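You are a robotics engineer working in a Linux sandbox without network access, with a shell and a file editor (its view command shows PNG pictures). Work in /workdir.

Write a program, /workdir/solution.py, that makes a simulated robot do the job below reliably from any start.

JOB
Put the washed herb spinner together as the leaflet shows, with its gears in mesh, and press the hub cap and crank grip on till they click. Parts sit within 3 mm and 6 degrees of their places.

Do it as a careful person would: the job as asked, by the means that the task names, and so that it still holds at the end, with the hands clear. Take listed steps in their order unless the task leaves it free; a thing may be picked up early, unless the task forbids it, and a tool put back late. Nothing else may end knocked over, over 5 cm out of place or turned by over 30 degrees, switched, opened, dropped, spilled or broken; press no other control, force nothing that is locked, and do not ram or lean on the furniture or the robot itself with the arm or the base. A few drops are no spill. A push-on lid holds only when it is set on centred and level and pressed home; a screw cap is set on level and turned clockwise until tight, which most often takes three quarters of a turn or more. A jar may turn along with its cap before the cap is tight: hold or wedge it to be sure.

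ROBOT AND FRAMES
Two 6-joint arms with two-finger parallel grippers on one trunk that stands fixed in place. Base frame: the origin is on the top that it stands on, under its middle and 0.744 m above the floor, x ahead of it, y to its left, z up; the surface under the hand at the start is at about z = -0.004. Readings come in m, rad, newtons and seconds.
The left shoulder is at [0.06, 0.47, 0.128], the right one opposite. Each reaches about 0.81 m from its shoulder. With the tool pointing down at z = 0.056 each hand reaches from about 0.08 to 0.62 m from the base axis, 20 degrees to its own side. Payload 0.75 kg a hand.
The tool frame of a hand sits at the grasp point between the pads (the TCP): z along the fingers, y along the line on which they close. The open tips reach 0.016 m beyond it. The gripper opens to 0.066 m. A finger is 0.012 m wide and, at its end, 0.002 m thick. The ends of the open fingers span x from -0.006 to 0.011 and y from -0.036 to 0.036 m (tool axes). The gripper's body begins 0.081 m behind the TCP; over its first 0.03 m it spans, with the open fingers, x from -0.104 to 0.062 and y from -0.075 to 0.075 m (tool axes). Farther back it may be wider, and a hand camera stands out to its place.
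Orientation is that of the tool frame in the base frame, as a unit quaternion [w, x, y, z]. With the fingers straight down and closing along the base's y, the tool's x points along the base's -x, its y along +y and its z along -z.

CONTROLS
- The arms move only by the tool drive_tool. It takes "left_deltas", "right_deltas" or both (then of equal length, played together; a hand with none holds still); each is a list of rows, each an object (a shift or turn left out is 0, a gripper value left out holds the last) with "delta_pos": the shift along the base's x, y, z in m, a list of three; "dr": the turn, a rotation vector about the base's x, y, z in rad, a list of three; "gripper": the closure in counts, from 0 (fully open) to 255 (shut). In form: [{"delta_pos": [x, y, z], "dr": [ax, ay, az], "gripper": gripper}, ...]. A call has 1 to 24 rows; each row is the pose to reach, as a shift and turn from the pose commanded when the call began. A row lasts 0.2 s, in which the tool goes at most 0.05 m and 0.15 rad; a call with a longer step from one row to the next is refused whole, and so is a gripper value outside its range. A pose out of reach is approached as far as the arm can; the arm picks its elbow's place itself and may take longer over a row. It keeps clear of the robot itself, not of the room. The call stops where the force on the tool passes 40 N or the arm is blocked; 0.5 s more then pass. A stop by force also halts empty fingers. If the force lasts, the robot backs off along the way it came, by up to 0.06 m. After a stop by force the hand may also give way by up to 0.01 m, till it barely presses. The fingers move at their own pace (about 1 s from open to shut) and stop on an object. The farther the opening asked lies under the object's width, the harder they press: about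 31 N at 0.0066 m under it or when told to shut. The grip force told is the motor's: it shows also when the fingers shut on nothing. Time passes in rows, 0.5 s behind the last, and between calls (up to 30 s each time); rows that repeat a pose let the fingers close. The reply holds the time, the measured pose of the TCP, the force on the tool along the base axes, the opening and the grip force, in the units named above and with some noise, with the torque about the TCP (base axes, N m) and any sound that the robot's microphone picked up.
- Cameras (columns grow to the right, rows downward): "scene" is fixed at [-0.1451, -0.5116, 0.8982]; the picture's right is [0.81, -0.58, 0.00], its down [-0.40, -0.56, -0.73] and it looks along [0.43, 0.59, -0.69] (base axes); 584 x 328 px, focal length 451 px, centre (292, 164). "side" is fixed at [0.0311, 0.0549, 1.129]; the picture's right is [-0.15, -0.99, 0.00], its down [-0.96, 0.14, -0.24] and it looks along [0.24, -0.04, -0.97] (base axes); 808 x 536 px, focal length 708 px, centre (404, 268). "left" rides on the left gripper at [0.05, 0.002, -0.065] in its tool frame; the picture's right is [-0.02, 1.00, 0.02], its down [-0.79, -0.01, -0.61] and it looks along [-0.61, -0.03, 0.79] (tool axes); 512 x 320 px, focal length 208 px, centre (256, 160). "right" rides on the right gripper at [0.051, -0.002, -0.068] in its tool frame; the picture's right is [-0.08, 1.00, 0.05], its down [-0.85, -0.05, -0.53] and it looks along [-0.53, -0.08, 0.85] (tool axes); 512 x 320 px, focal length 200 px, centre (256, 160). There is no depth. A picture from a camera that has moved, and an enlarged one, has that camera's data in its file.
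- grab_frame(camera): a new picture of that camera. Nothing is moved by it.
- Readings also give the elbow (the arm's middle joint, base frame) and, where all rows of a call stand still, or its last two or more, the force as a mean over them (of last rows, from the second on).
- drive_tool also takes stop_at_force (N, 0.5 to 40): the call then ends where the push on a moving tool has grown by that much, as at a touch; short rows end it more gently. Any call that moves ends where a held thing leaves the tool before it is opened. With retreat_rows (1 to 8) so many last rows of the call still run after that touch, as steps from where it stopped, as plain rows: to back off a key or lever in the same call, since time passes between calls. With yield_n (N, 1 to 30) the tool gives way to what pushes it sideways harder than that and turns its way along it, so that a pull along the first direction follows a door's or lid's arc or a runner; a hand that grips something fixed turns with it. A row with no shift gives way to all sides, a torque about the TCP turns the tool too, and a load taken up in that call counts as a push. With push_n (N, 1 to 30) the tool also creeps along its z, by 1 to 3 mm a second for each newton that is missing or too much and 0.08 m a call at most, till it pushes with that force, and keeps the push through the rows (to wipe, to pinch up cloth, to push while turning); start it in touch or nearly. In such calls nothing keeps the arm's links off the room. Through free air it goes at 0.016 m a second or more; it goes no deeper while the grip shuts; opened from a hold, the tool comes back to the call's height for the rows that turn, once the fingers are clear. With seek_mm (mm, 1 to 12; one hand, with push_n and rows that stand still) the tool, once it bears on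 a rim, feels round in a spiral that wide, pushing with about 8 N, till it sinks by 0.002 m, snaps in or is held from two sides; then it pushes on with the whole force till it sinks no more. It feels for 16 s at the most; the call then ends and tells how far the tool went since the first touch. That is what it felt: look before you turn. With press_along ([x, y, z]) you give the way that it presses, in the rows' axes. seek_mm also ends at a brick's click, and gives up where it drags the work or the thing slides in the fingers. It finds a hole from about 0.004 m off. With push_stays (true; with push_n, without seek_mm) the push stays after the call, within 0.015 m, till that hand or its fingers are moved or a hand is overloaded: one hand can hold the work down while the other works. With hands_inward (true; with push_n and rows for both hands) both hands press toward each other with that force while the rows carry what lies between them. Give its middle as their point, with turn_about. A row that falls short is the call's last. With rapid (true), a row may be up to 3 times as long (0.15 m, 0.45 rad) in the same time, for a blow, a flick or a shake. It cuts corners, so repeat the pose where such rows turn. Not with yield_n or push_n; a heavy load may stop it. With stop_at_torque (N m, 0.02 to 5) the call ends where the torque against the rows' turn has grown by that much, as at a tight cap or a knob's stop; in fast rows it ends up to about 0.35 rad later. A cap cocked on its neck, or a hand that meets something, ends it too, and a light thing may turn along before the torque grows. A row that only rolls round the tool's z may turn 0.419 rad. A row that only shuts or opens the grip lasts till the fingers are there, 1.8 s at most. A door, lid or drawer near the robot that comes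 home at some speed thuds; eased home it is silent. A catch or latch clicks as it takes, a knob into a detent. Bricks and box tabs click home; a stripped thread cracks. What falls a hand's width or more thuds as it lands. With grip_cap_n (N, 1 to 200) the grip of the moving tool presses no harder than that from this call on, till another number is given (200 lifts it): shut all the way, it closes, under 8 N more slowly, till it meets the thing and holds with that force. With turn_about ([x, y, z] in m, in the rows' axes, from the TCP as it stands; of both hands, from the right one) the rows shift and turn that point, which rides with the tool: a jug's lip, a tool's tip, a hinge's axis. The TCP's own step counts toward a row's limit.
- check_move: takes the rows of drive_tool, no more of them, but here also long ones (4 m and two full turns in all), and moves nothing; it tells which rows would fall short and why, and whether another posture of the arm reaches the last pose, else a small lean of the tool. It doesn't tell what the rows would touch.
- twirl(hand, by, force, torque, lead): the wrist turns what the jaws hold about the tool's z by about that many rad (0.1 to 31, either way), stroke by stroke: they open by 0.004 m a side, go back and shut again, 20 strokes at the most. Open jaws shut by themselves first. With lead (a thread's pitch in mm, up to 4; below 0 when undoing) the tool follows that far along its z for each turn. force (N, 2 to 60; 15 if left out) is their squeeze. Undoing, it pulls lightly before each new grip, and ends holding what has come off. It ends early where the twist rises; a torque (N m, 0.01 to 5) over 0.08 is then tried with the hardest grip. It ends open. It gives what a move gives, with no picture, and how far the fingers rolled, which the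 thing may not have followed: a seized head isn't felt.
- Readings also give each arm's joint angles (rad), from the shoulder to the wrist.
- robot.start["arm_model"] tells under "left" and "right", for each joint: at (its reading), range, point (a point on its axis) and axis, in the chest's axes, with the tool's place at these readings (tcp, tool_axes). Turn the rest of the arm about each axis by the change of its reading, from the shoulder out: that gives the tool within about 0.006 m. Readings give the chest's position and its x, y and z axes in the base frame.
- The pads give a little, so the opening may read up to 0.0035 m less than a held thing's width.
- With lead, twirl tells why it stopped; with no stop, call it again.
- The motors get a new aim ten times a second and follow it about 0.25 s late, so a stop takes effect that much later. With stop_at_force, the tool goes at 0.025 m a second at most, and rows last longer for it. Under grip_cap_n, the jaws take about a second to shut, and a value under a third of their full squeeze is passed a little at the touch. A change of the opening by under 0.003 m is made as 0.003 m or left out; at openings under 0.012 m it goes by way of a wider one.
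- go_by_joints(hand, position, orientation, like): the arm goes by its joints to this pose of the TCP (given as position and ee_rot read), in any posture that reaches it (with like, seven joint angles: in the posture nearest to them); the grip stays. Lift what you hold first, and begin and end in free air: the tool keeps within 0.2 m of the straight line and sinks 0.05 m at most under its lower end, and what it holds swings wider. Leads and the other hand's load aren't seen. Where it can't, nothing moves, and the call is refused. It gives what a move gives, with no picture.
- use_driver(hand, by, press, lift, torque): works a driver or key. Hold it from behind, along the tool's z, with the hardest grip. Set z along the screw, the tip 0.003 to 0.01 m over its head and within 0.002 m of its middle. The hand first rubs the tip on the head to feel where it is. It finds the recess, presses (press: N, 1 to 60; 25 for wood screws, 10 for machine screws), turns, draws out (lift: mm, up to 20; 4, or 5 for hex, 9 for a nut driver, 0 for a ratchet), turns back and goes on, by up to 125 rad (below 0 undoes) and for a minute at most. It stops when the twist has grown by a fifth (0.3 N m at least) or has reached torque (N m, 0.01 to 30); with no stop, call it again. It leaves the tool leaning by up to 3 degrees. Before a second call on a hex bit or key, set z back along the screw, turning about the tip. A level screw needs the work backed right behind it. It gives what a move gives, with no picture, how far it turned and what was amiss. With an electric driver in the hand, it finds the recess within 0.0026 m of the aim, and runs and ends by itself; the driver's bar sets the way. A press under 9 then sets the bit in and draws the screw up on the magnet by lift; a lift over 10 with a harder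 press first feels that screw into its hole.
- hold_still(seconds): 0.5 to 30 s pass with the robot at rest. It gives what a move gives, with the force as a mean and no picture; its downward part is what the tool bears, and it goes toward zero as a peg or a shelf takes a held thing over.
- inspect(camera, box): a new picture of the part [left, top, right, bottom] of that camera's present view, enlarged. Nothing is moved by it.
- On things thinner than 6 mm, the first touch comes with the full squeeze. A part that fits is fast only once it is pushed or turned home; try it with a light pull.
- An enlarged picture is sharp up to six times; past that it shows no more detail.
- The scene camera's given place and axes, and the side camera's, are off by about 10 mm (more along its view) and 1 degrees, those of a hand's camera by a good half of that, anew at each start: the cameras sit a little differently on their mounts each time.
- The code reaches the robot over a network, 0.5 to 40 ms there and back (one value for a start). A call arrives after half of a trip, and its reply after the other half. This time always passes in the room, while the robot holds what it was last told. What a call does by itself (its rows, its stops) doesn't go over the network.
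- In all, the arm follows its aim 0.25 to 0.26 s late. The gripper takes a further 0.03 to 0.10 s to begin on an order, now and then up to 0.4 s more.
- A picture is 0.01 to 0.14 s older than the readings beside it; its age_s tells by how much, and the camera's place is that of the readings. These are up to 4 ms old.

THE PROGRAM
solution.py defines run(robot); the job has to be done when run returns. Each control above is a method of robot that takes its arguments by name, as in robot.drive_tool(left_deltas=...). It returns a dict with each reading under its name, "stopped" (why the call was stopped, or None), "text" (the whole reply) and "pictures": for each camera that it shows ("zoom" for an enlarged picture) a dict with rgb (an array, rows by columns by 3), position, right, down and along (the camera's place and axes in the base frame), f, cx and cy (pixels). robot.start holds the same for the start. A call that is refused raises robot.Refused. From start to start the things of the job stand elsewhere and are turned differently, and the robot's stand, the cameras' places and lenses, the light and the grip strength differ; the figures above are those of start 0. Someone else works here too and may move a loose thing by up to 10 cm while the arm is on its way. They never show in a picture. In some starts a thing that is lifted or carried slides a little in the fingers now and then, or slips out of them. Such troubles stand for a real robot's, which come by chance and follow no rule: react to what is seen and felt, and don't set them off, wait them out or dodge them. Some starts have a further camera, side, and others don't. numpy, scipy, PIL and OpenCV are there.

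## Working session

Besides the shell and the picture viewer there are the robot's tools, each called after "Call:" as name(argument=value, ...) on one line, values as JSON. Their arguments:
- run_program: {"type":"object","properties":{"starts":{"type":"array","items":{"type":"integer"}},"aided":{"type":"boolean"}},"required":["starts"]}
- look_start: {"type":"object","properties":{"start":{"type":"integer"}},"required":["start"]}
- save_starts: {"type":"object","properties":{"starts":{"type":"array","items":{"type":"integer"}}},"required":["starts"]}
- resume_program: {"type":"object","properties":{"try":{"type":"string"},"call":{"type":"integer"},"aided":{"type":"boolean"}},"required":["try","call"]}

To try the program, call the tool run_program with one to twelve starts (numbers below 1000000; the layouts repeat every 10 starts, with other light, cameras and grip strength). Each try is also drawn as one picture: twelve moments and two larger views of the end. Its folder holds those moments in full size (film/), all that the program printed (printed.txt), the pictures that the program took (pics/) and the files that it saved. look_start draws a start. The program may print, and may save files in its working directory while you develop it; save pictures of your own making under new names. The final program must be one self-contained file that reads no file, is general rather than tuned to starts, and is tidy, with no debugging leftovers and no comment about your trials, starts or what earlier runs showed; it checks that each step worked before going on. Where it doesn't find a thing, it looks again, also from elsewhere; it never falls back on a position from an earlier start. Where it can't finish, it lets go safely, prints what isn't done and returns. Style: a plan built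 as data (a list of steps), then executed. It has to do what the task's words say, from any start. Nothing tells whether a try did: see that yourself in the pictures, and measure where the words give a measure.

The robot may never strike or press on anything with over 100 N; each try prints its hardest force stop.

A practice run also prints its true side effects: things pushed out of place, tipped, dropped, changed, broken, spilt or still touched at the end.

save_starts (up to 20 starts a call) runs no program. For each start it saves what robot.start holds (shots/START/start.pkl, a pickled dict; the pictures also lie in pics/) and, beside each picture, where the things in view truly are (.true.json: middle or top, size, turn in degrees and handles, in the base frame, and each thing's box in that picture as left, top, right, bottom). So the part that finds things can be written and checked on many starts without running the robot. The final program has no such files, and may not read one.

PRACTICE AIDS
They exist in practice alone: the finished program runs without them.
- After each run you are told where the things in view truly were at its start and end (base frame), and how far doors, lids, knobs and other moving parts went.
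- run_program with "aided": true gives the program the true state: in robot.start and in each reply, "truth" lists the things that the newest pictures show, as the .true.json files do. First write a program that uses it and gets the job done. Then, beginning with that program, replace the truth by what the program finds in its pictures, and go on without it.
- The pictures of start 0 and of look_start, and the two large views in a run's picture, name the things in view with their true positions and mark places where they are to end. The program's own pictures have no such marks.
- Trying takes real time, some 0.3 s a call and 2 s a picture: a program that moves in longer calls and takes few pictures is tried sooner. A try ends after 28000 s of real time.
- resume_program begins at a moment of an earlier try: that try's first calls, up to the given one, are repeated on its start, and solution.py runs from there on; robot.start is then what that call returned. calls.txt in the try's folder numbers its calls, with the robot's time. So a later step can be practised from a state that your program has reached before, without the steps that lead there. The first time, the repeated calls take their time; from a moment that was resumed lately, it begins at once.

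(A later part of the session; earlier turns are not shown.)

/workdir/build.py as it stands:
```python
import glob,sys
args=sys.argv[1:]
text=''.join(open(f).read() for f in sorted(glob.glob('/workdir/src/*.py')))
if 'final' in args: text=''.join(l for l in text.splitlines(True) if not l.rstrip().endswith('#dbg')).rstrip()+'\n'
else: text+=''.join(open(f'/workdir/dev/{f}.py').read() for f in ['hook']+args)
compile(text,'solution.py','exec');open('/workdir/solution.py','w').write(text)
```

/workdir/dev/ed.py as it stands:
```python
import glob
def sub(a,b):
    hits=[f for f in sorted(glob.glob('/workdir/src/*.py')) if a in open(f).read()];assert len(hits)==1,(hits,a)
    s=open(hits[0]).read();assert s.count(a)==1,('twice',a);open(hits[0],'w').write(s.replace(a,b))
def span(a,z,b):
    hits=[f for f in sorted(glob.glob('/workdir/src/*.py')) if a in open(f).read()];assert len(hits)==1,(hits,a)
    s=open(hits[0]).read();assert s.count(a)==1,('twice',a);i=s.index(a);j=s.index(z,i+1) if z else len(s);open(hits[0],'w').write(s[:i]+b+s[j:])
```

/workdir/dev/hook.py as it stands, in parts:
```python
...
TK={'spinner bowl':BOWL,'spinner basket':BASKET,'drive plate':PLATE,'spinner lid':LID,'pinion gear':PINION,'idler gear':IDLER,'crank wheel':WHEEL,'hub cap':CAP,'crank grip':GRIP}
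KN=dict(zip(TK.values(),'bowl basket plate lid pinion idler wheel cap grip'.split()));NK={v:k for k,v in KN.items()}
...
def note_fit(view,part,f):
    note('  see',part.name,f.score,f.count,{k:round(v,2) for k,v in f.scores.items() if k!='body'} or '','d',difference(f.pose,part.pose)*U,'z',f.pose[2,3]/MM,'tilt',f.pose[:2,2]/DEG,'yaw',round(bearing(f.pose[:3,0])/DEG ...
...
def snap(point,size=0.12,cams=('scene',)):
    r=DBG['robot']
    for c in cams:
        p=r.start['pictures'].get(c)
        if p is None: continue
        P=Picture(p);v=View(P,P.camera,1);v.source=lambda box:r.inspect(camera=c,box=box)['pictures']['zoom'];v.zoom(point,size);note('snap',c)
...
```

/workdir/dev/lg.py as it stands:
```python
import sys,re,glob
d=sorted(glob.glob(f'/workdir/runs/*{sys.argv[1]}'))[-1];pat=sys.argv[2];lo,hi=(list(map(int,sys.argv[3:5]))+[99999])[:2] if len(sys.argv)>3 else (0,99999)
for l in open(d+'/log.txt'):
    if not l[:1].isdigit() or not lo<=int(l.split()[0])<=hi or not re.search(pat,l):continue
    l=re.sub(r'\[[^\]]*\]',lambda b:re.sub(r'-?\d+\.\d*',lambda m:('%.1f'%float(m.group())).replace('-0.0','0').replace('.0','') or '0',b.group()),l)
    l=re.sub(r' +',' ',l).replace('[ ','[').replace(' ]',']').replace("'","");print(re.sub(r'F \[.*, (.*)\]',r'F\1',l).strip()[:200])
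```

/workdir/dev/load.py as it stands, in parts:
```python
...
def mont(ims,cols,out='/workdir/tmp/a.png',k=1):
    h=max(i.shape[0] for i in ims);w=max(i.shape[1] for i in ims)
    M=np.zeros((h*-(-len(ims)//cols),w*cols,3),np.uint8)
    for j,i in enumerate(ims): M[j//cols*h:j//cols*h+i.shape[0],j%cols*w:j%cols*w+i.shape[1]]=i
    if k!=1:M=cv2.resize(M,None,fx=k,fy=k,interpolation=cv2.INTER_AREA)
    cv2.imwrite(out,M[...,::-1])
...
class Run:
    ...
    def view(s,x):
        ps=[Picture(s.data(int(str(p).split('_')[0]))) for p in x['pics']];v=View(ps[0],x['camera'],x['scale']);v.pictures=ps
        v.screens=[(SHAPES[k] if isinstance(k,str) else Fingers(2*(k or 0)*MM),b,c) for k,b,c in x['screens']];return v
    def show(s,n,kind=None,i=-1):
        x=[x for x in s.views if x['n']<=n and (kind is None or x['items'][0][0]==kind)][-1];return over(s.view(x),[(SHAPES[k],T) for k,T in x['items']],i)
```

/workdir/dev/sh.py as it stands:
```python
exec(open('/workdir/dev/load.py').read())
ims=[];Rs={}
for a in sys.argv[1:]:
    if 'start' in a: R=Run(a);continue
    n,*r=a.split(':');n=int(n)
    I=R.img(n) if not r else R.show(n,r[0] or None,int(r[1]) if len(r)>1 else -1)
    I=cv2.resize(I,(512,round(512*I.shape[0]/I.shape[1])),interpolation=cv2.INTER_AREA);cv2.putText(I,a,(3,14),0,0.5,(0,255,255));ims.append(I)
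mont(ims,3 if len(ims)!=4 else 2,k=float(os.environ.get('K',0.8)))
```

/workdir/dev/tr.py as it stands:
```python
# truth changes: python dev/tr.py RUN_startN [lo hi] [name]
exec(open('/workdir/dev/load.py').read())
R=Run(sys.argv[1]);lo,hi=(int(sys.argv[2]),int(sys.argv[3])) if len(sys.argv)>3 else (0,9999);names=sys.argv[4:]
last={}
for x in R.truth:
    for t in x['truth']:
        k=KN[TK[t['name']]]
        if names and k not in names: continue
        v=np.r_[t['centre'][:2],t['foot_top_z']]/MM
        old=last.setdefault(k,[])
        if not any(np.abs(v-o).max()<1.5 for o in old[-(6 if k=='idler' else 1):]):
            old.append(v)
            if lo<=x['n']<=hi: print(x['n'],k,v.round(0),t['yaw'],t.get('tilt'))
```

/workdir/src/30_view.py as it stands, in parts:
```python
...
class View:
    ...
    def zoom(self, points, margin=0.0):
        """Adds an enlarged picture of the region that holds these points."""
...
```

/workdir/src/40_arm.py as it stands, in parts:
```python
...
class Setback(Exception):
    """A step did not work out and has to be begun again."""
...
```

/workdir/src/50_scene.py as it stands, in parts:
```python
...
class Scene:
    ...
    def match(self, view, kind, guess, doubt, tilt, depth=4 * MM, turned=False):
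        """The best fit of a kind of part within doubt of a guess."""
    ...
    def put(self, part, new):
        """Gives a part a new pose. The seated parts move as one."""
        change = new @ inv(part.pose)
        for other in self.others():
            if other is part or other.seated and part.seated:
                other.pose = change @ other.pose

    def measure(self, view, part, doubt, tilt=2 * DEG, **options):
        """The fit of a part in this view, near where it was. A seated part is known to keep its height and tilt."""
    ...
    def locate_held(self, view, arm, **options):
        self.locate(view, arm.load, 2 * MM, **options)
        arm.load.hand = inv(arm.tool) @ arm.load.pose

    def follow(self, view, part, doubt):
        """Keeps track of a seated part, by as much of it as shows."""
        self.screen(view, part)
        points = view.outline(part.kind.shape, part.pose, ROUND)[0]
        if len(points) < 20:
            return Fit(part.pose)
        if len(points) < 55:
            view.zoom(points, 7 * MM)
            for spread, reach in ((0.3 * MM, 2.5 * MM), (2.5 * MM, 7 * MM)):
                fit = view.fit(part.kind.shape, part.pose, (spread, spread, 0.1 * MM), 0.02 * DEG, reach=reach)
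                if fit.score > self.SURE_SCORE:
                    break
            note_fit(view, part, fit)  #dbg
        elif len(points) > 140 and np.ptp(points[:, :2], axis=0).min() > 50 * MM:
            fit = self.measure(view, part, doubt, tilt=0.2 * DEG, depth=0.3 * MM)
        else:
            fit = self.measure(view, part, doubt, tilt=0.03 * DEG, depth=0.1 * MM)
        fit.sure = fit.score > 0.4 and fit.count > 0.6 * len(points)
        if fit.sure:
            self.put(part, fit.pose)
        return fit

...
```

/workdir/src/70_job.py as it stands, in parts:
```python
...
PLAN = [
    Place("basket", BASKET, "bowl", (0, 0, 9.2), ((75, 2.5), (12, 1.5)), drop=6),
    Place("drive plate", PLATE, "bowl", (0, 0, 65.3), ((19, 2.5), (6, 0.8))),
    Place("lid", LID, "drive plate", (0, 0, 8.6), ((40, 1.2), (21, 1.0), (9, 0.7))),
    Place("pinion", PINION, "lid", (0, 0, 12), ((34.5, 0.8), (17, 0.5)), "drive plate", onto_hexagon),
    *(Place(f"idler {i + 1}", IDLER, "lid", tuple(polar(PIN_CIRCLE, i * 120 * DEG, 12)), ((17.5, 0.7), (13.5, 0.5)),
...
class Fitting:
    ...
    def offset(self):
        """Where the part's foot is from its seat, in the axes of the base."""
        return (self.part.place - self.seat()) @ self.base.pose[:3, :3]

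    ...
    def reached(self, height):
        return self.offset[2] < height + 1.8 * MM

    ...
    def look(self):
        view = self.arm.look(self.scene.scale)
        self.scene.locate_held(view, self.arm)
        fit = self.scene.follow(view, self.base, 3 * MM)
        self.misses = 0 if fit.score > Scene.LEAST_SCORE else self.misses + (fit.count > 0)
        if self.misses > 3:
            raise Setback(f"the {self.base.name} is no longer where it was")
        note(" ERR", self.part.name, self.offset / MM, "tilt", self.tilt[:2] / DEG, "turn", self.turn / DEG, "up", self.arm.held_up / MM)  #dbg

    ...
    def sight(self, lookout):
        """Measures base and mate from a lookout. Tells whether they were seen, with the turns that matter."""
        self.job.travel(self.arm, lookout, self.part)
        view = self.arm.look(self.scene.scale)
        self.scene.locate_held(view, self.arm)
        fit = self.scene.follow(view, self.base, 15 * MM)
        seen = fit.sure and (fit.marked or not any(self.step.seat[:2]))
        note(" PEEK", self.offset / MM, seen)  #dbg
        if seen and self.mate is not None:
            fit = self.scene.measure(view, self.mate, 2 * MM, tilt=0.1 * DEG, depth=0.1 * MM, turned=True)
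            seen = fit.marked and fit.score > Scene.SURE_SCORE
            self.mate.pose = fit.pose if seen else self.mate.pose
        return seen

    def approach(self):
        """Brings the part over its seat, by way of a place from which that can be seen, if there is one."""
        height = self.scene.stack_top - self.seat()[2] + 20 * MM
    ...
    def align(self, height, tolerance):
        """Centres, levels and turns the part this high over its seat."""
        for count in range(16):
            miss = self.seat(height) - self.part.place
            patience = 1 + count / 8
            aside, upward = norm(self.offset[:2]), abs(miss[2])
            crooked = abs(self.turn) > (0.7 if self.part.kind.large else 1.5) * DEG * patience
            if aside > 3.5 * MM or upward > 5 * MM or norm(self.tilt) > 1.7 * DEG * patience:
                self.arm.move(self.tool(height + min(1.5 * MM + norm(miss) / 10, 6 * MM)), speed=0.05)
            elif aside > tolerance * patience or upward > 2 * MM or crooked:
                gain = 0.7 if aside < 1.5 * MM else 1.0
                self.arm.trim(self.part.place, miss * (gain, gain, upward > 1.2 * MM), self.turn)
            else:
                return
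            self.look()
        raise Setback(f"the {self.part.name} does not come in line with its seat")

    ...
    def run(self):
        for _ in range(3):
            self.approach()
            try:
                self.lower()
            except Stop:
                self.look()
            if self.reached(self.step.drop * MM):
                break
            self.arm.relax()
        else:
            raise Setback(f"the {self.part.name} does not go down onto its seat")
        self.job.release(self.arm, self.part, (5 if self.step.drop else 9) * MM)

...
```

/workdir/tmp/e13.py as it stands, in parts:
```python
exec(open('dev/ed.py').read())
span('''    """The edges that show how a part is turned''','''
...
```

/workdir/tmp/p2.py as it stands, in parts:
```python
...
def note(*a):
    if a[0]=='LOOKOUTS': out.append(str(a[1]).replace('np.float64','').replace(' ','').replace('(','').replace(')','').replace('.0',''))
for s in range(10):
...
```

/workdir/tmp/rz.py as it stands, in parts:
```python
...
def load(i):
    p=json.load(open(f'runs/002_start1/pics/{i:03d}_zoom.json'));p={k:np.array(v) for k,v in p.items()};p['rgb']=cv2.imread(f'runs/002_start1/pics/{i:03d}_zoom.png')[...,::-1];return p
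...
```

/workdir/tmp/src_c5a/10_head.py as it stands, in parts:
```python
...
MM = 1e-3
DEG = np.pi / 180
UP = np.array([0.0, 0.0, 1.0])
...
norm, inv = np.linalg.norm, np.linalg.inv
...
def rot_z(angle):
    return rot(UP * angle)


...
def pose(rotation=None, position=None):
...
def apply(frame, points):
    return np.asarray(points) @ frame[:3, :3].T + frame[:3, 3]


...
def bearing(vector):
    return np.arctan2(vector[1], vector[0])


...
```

```bash
cd /workdir && python dev/lg.py 023_start64 'PICK|PEEK|LOOK|ERR|see drive' 255 345 | cut -c1-140 | sed 's/np.float64//g; s/ z [0-9.]* tilt.*//'; echo; python dev/lg.py 023_start70 'PICK|PEEK|ERR|CHECK|CALIB|WRIG' 0 350 | grep -v 'ERR basket' | cut -c1-120; python dev/tr.py 023_start70 200 350 basket bowl | tail -4
```

```text
259 see drive plate 0.65 285 {hex: 0.48, shaft: 0.42} d [0.8 -0.8 0.1 -0.1 -0.2 -0.7]
259 PICK lid left -60.0 40.0 -1 2.11 [466.6 -71.1 -3.9]
287 LOOKOUTS [(160, (279)), (25, -inf), (25, -inf)]
291 see drive plate 0.69 203 {hex: 0.69, shaft: 0.61} d [-0.6 2.4 -1.2 0.1 -0.1 -0.3]
291 PEEK [-63 149.7 57.2] True
294 ERR lid [1.9 -5.2 55.5] tilt [0.7 -0.7] turn 0.0 up 3.32
297 ERR lid [-0.3 -0.1 42.1] tilt [0.2 -0.1] turn 0.0 up -0.92
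300 ERR lid [0.5 0.3 40.6] tilt [0.1 0] turn 0.0 up 0.49
303 ERR lid [0.3 0.9 35.2] tilt [-0.2 -0.4] turn 0.0 up 1.76
307 see drive plate 0.47 50 {shaft: 0.47} d [-0.4 -1.3 0 0 0 0]
307 ERR lid [-2.3 1.5 20.1] tilt [-0.3 0.2] turn 0.0 up -0.53
311 see drive plate 0.48 49 {shaft: 0.48} d [-0.1 0.8 -0.1 0 0 0]
311 ERR lid [-0.3 -0.8 21.1] tilt [0.1 0] turn 0.0 up -1.18
315 see drive plate 0.55 59 {shaft: 0.55} d [8.2 -3 0.1 0 0 0]
315 ERR lid [-7.2 -6.6 15.8] tilt [0.2 -0.6] turn 0.0 up 2.19
319 see drive plate 0.45 67 {hex: 0.45, shaft: 0.46} d [-1.2 0.4 0.2 -0.1 -0.1 21.6]
319 ERR lid [-7.5 -2.7 10.4] tilt [0 -0.3] turn 0.0 up 1.66
323 see drive plate 0.41 62 {shaft: 0.41} d [15 -5.4 0.1 0 0 0]
324 see drive plate 0.41 62 {shaft: 0.41} d [15.5 -5.5 0 0 0 0]
324 ERR lid [-14.5 -3.6 14.3] tilt [0.1 -0.3] turn 0.0 up 1.4
328 see drive plate 0.32 61 {hex: 0.44, shaft: 0.32} d [6.1 -1.7 0 0.1 0.1 -12.4]
329 see drive plate 0.42 67 {hex: 0.12, shaft: 0.42} d [16.4 -5.5 0.1 0 0 0]
329 ERR lid [-19.6 -3.1 13.3] tilt [-0.1 0] turn 0.0 up -0.55
333 see drive plate 0.32 60 {shaft: 0.32} d [9.6 -4.5 0.1 0 0 0]
334 see drive plate 0.49 62 {shaft: 0.49} d [16.7 -7.1 0.1 0 0 0]
334 ERR lid [-16.7 -2.6 15.5] tilt [-0.1 0.1] turn 0.0 up 1.08
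338 see drive plate 0.5 64 {shaft: 0.5} d [16.7 -7.2 0.1 0 0 0]
338 ERR lid [-17.5 -2.6 14.9] tilt [-0.1 0.1] turn 0.0 up 0.77
342 see drive plate 0.52 65 {hex: 0.07, shaft: 0.51} d [11.2 -4 0.1 0 0 0]
342 ERR lid [-12.5 -1.7 13.2] tilt [-0.2 -0.1] turn 0.0 up -0.96

22 CALIB left [0.1 -0.1 0.3 -0.2 -0.6 4.5] 97.65 [382.3 182.2 -3.6] 1.63
151 CALIB right [0.2 0 0.2 -1 -0.4 -3.9] 97.54 [325 -16.9 -4.1] 2.67
152 PICK basket left -45.0 0.0 -1 0.01 [270.1 360.6 -7]
178 PEEK [41.9 72.6 94.2] True
229 CHECK basket [0.3 0.2 0.1] tilt [0.3 -0.1]
229 PICK drive plate left -15.0 0.0 1 0.0 [456.2 370.9 -5.1]
255 PEEK [79.6 137.5 38.8] True
258 ERR drive plate [0 0.2 32.1] tilt [0.1 -0.2] turn 0.0 up 0.2
262 ERR drive plate [-1.1 1.9 22.1] tilt [-0.2 0.1] turn 0.0 up -1.58
267 ERR drive plate [-0.5 0.6 16.5] tilt [-0.4 -0.2] turn 0.0 up 1.38
271 ERR drive plate [-1 2 7.7] tilt [0 -0.3] turn 0.0 up 0.38
275 ERR drive plate [0.5 0.7 7.8] tilt [0.3 0] turn 0.0 up -0.05
279 ERR drive plate [0.3 0.9 2.6] tilt [-0.1 -0.4] turn 0.0 up 1.8
283 ERR drive plate [1 0.2 2.5] tilt [0.2 -0.1] turn 0.0 up 4.55
284 WRIGGLE
288 ERR drive plate [-0.2 -2.4 2.8] tilt [-0.4 -0.8] turn 0.0 up 4.83
292 ERR drive plate [-0.3 -2.3 2.8] tilt [-0.3 -0.7] turn 0.0 up 2.77
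296 ERR drive plate [-0.1 -2.4 2.6] tilt [-0.4 -0.7] turn 0.0 up 4.96
301 PEEK [80.3 140 31.6] True
304 ERR drive plate [-0.1 0.6 30.2] tilt [0 -0.3] turn 0.0 up -1.72
308 ERR drive plate [0.1 0.8 24.1] tilt [0 -0.2] turn 0.0 up 0.66
312 ERR drive plate [-0.2 1.1 21.2] tilt [-0.2 -0.5] turn 0.0 up -0.16
316 ERR drive plate [-0.7 -2.8 16.4] tilt [-0.3 -0.6] turn 0.0 up 2.24
320 ERR drive plate [-1.9 -1.7 6.9] tilt [-0.4 -0.7] turn 0.0 up 0.94
324 ERR drive plate [0 2.9 7.3] tilt [-1 -0.8] turn 0.0 up -1.08
328 ERR drive plate [1.6 -1 7.5] tilt [-0.3 -0.5] turn 0.0 up -0.06
332 ERR drive plate [-0.8 -3.2 7.7] tilt [-0.2 -0.4] turn 0.0 up 0.89
336 ERR drive plate [-0.7 -0.1 6.8] tilt [-0.8 -0.7] turn 0.0 up -0.86
340 ERR drive plate [-0.8 0.1 2.7] tilt [-0.5 -0.3] turn 0.0 up 2.46
344 ERR drive plate [1.9 1.7 2.5] tilt [-0.1 -0.2] turn 0.0 up 5.12
345 WRIGGLE
349 ERR drive plate [0 -1.8 2.6] tilt [-0.5 -0.4] turn 0.0 up 5.11
225 basket [380. 183.   5.  65.] -118.0 0
285 basket [380. 181.   4.  67.] -117.0 1
298 basket [380. 182.   5.  65.] -117.0 0
337 basket [380. 182.   4.  67.] -119.0 1
```

```bash
cd /workdir && cat > tmp/q4.py <<'EOF'
exec(open('dev/load.py').read())
for d in sorted(glob.glob('runs/02[0123]_*')+glob.glob('runs/018_*')):
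    L=open(d+'/log.txt').read();ws=re.findall(r"(\d+) +ERR drive plate \[([^\]]*)\][^\n]*\n(?:\d+ snap[^\n]*\n)?\d+ WRIGGLE",L)
    if ws:
        R=Run(d[-11:])
        for n,e in ws:
            T={}
            for x in R.truth:
                if x['n']<=int(n)+1: T.update({t['name']:t for t in x['truth']})
            b,p,w=T['spinner basket'],T['drive plate'],T['spinner bowl']
            print(d[-11:],n,e,'| rel yaw',p['yaw']-b['yaw'],np.array(p['centre'][:2])*1e3-np.array(b['centre'][:2])*1e3,b['foot_top_z'],p['foot_top_z'],b['tilt'],p['tilt'])
EOF
python tmp/q4.py; python dev/sh.py 023_start70 228 229 284 283 158 236
```

```text
021_start52 236  1.93 -0.92  5.55 | rel yaw -4.0 [2. 0.] [0.008, 0.068] [0.068, 0.122] 0 0
022_start52 237  0.07 -0.51  3.36 | rel yaw -19.0 [ 0. -1.] [0.008, 0.068] [0.064, 0.121] 0 1
023_start70 283 1.   0.22 2.47 | rel yaw -9.0 [ 0. -2.] [0.004, 0.065] [0.059, 0.113] 0 0
023_start70 344 1.9  1.67 2.54 | rel yaw -10.0 [1. 0.] [0.004, 0.066] [0.058, 0.113] 1 1
023_start70 405 -1.02 -2.13  2.51 | rel yaw -11.0 [ 1. -2.] [0.004, 0.065] [0.059, 0.113] 0 0
023_start70 524  0.86 -0.1   2.55 | rel yaw -15.0 [ 0. -2.] [0.004, 0.066] [0.059, 0.113] 0 0
023_start70 569  0.91 -0.74  2.87 | rel yaw -14.0 [ 1. -2.] [0.004, 0.067] [0.058, 0.114] 1 1
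023_start70 630  1.33 -0.07  4.48 | rel yaw -15.0 [ 1. -1.] [0.004, 0.065] [0.059, 0.116] 0 1
023_start70 753 2.33 0.47 2.78 | rel yaw -14.0 [ 2. -2.] [0.004, 0.067] [0.058, 0.114] 1 1
023_start70 794  0.6  -0.14  2.64 | rel yaw -15.0 [ 0. -1.] [0.004, 0.066] [0.058, 0.113] 1 1
023_start70 843  1.17 -0.51  2.78 | rel yaw -16.0 [ 1. -2.] [0.004, 0.067] [0.058, 0.114] 1 1
```

View /workdir/tmp/a.png

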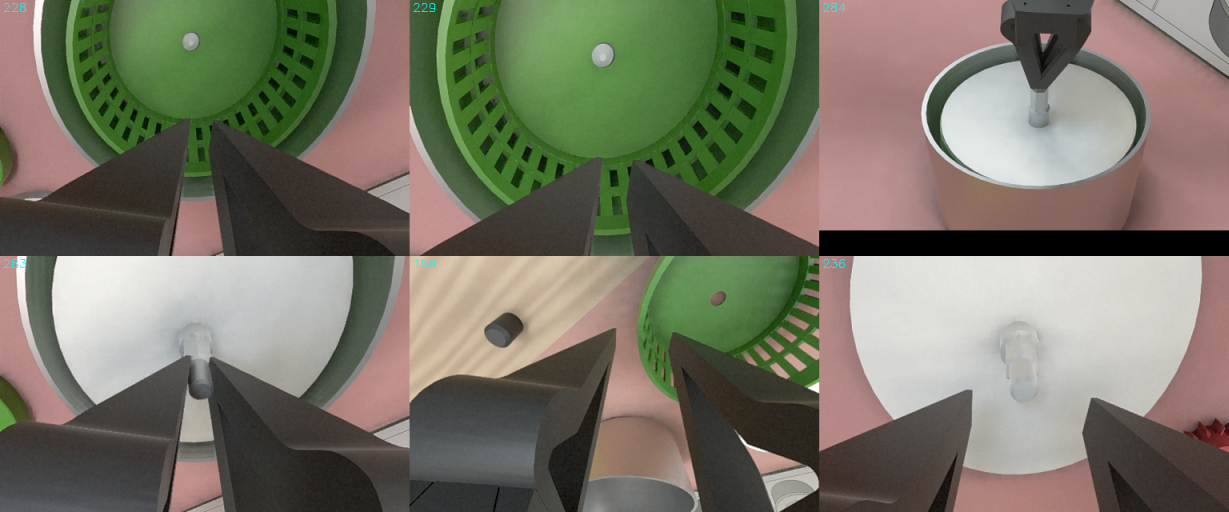

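```bash
cd /workdir && python dev/lg.py 023_start70 'see|trim|move' 254 290 | cut -c1-150 | sed 's/{.*}//'; cat > tmp/q5.py <<'EOF'
exec(open('dev/load.py').read())
R=Run('023_start70')
mont([R.show(283,'bowl',0),R.show(283,'plate',0),R.show(283,'bowl'),R.show(283,'plate')],2,k=1)
for n in (255,258,262,267,271,275,279,283):
    T={}
    for x in R.truth:
        if x['n']<=n: T.update({t['name']:t for t in x['truth']})
    e={x['items'][0][0]:x['items'][0][1] for x in R.views if x['n']<=n}
    print(n,'est',(e['plate']-e['bowl'])[:3,3]/MM,'true',(np.array(T['drive plate']['centre'])-T['spinner bowl']['centre'])[:2]/MM, (T['drive plate']['foot_top_z'][1]-T['spinner bowl']['foot_top_z'][0])/MM-54,T['spinner basket']['centre'][:2],T['spinner bowl']['centre'][:2])
EOF
python tmp/q5.py
```

```text
254 see drive plate 0.6 182  d [-0.1 0 0 0 0.1 -0.1] z 98.32 tilt [0 -0.1] yaw -6.6
255 see bowl 0.74 135 d [-0.6 0.8 -1.6 0.2 0.1 0] z -5.29 tilt [-0.1 -0.4] yaw 0.0
256 move left [0 0 -4.7 0 0 0] miss [0.1 0.3 0.2 -0.1 0.1 0.3] W [1.1 0.9 1.1 0.5 0.9 1.1]
258 see drive plate 0.57 182  d [0 0 -0.1 0 0 -0.1] z 90.62 tilt [0.1 -0.3] yaw -6.5
259 move left [-0.1 -0.3 -8.5 0.1 -0.2 0] miss [-0.6 -0.1 -1.6 0.1 -0.1 -0.1] W [1.1 0.9 1.1 0.5 0.9 1.1]
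261 see drive plate 0.63 182  d [-0.1 0 0 0 0 0.2] z 80.54 tilt [-0.2 -0.5] yaw -6.3
262 see bowl 0.59 61 d [0.6 -1.9 0 0 0 0] z -5.33 tilt [-0.1 -0.4] yaw 0.0
263 trim [0 0.1 -7] 0.0 miss [0.4 -0.4 1.4]
265 see drive plate 0.62 182  d [0 0 0.1 0 0 -0.3] z 74.94 tilt [0.1 -0.8] yaw -6.6
266 see bowl 0.41 90 d [-0.1 0.6 0 0 0 0] z -5.33 tilt [-0.1 -0.4] yaw 0.0
267 see bowl 0.41 90 d [-0.1 0.5 -0.2 0 0 0] z -5.57 tilt [-0.1 -0.4] yaw 0.0
268 move left [-0.1 0.4 -8.2 -0.4 -0.2 0] miss [0.3 -0.1 0.4 -0.3 0.1 0] W [1.1 0.9 1.1 0.5 0.9 1.1]
270 see drive plate 0.63 182  d [0 0 0.1 0 0 0] z 65.81 tilt [0.2 -0.3] yaw -6.6
271 see bowl 0.56 88 d [0.1 -1.1 -0.3 0 0 0] z -5.63 tilt [-0.1 -0.4] yaw 0.0
272 trim [1 -2 0] 0.0 miss [0.2 0.7 -0.1]
274 see drive plate 0.62 182  d [0 0 0 0 0 0.2] z 65.77 tilt [-0.1 -0.1] yaw -6.5
275 see bowl 0.57 87 d [-0.2 0.2 -0.2 0 0 0] z -5.8 tilt [-0.1 -0.4] yaw 0.0
276 trim [0 0.1 -7] 0.0 miss [0.1 -0.1 1.8]
278 see drive plate 0.63 182  d [0 0 0 0 0 -0.4] z 60.56 tilt [0.3 -0.5] yaw -6.9
279 see bowl 0.57 86 d [0.3 -0.3 0 0 0 0] z -5.84 tilt [-0.1 -0.4] yaw 0.0
280 move left [-0.4 0.1 -2.6 -0.1 -0.4 0] miss [0.5 -0.3 4.5 -0.3 0 0] W [1.1 0.9 1.1 0.5 0.9 1.1]
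282 see drive plate 0.62 182  d [0 0 0 0 0.1 0.1] z 60.68 tilt [0 -0.2] yaw -6.8
283 see bowl 0.56 84 d [-0.4 0.3 0.3 0 0 0] z -5.56 tilt [-0.1 -0.4] yaw 0.0
285 move left [-1.1 1.9 0 0 0 1.5] miss [1.9 -1 4.8 -0.3 -0.2 0.1] W [1.1 0.9 1.1 0.5 0.9 1.1]
287 see drive plate 0.63 183  d [-0.7 0.5 0 0.6 0.9 0.1] z 60.98 tilt [0.7 -0.7] yaw -6.5
288 see bowl 0.56 86 d [2.1 2.3 0 0 0 0] z -5.53 tilt [-0.1 -0.4] yaw 0.0
289 trim [0 0 -2.8] 0.0 miss [0.1 -0.1 2.8]
255 est [ 79.38 136.86 103.61] true [ 79. 138.] 102.0 [0.38, 0.183] [0.379, 0.182]
258 est [-0.18 -0.43 95.92] true [0. 1.] 93.0 [0.38, 0.183] [0.379, 0.182]
262 est [-1.3   1.34 85.87] true [-1.  0.] 83.0 [0.38, 0.183] [0.379, 0.182]
267 est [-0.55  0.22 80.51] true [ 0. -1.] 79.0 [0.38, 0.183] [0.379, 0.182]
271 est [-1.15  1.58 71.44] true [0. 0.] 68.0 [0.38, 0.183] [0.379, 0.182]
275 est [ 0.38  0.21 71.57] true [ 1. -1.] 68.0 [0.38, 0.183] [0.379, 0.182]
279 est [ 0.15  0.46 66.4 ] true [ 1. -1.] 64.0 [0.38, 0.182] [0.379, 0.182]
283 est [ 0.88 -0.21 66.24] true [ 1. -2.] 63.0 [0.38, 0.182] [0.379, 0.182]
```

View /workdir/tmp/a.png

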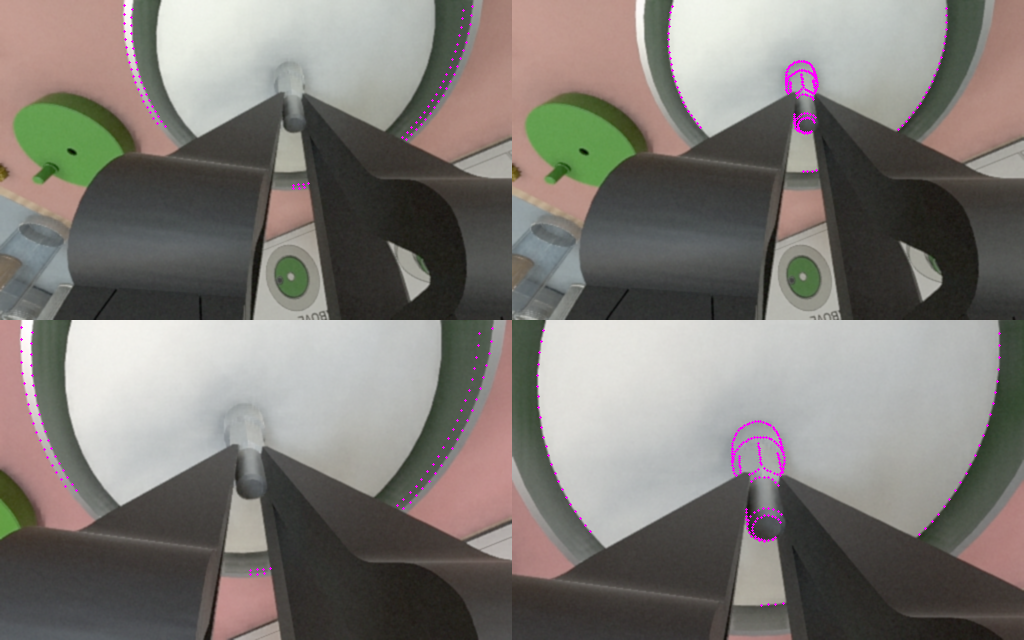

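```bash
cd /workdir && K=0.7 python dev/sh.py 023_start64 303:lid 307:plate 311:plate 315:plate 319:plate 334:plate
```

```text
(no output)
```

View /workdir/tmp/a.png

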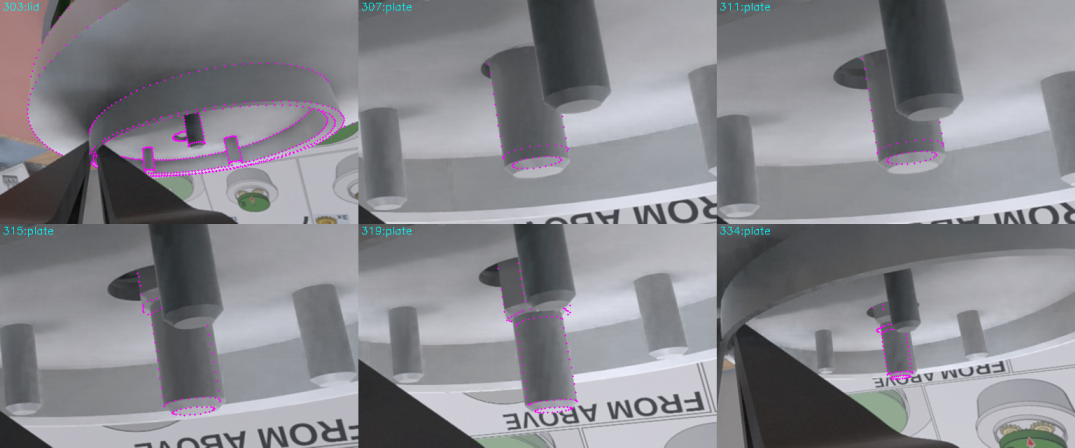

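```bash
cd /workdir && cat > tmp/e14.py <<'EOF'
exec(open('dev/ed.py').read())
span('''        if len(points) < 55:
''','''        fit.sure =''','''        if len(points) > 55 and norm(points[:, :2].std(0)) > 28 * MM:
            fit = self.measure(view, part, doubt, tilt=0.1 * DEG, depth=0.8 * MM)
        else:
            view.zoom(points, 7 * MM)
            for spread, reach in ((0.3 * MM, 2.5 * MM), (2 * MM, 7 * MM)):
                fit = view.fit(part.kind.shape, part.pose, (spread, spread, spread / 2), 0.02 * DEG, reach=reach)
                if fit.score > self.SURE_SCORE:
                    break
            note_fit(view, part, fit)  #dbg
''')
sub('''        view = self.arm.look(self.scene.scale)
        self.scene.locate_held(view, self.arm)
        fit = self.scene.follow(view, self.base, 15 * MM)
''','''        view, former = self.arm.look(self.scene.scale), self.base.pose
        self.scene.locate_held(view, self.arm)
        fit = self.scene.follow(view, self.base, 15 * MM)
''')
sub('''            self.mate.pose = fit.pose if seen else self.mate.pose
''','''            self.mate.pose = fit.pose if seen else self.mate.pose
        # Far from the seat the arm's own errors are other ones, so a small shift that is seen from there is no real one.
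        if norm(self.offset[:2]) > 70 * MM and norm(self.base.place - former[:3, 3]) < 5 * MM:
            self.scene.put(self.base, former @ pose(rot_z(self.base.yaw - bearing(former[:3, 0]))))
''')
sub('''            crooked = abs(''','''            if aside > 5.5 * MM and self.offset[2] < (self.step.gates[0][0] - 15) * MM and not self.step.drop:
                raise Setback(f"the {self.part.name} is not where it can be, once it is threaded in")
            crooked = abs(''')
sub('''        for _ in range(3):
            self.approach()''','''        for allowance in (0, 2, 2):
            self.approach()''')
sub('if self.reached(self.step.drop * MM):\n                break\n            self.arm.relax','if self.reached((self.step.drop + allowance) * MM):\n                break\n            self.arm.relax')
EOF
python tmp/e14.py && python build.py && cat dev/bias.py
```

```text
exec(open('/workdir/dev/load.py').read())
import re
out={}
for pat in sys.argv[1:]:
  for d in sorted(glob.glob(f'/workdir/runs/{pat}_*')):
    R=Run(os.path.basename(d));V=[v for v in R.views if v['tag']=='see']
    for l in open(d+'/log.txt'):
        m=re.match(r'(\d+) +(ERR|CHECK) (.*?) \[([^\]]*)\]',l)
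        if not m: continue
        n,tag,name,o=int(m[1]),m[2],m[3],np.array(m[4].split(),float);st=next(s for s in PLAN if s.part==name)
        if o[2]>(9 if 'idler' in name or 'grip' in name or 'pinion' in name else 5) or norm(o[:2])>2.5: continue
        bk={'bowl':'bowl','drive plate':'plate','lid':'lid','crank wheel':'wheel'}[st.base]
        b=[v for v in V if v['n']<=n and v['items'][0][0]==bk][-1]
        w=b['items'][0][1][:3,:3]@np.r_[o[:2],0];h=bearing(b['camera'][:3,2])
        rad=o[:2]@unit(np.array(st.seat[:2]));tan=o[:2]@unit(np.array([-st.seat[1],st.seat[0]]))
        out.setdefault((tag,name),[]).append(np.r_[(rot_z(-h)@w)[:2],rad,tan])
for k,v in sorted(out.items()): print(k,len(v),'ahead,left,rad,tan',np.mean(v,0),np.std(v,0))
```

```bash
cd /workdir && cat > tmp/e15.py <<'EOF'
exec(open('dev/ed.py').read())
sub('''if aside > 5.5 * MM and self.offset[2] < (self.step.gates[0][0] - 15) * MM and not self.step.drop:
                raise Setback(f"the {self.part.name} is not where it can be, once it is threaded in")''','''if aside > 7 * MM and self.offset[2] < (self.step.gates[0][0] - 8) * MM:
                raise Setback(f"the {self.part.name} has missed its way in")''')
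EOF
python tmp/e15.py && python build.py && cat > dev/et.py <<'EOF'
# estimate against truth at each ERR line; and how far the stack was pushed in each step
exec(open('/workdir/dev/load.py').read())
TN={v:k for k,v in TK.items()};out={}
for d in sorted(glob.glob(f'/workdir/runs/{sys.argv[1]}_*')):
    R=Run(os.path.basename(d));V=[v for v in R.views if v['tag']=='see'];worst={};T={};it=iter(R.truth);x=next(it,None);push={};last=None
    for l in open(d+'/log.txt'):
        m=re.match(r'(\d+) +ERR (.*?) \[([^\]]*)\]',l)
        if not m: continue
        n,name=int(m[1]),m[2];st=next(s for s in PLAN if s.part==name)
        while x and x['n']<=n:
            for nm in {t['name'] for t in x['truth']}: T[nm]=[t for t in x['truth'] if t['name']==nm]
            x=next(it,None)
        bk={'bowl':'bowl','drive plate':'plate','lid':'lid','crank wheel':'wheel'}[st.base]
        b,p=([v for v in V if v['n']<=n and v['items'][0][0]==k][-1] for k in (bk,KN[st.kind]));s=b['scale']*MM
        mid=lambda v,k:apply(v['items'][0][1],UP*k.height*s/2)
        est=mid(p,st.kind)-mid(b,NK[bk]);tb=np.array(T[TN[NK[bk]]][0]['centre'])
        e=min((est-(t['centre']-tb) for t in T[TN[st.kind]]),key=norm)/MM
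        out.setdefault(KN[st.kind],[]).append(e)
        if norm(e)>norm(worst.get(name,(0,[2.8]))[1]): worst[name]=(n,e.round(1).tolist())
        if last and last[0]==name: push[name]=push.get(name,0)+norm((tb-last[1])[:2])/MM*(norm((tb-last[1])[:2])>1.5*MM)
        last=name,tb
    print(d[-2:],worst,'pushed',{k:round(v) for k,v in push.items() if v>4})
for k,v in out.items(): print(k,np.median(v,0).round(1),np.std(v,0).round(1),end=' | ')
EOF
```

```text
(no output)
```

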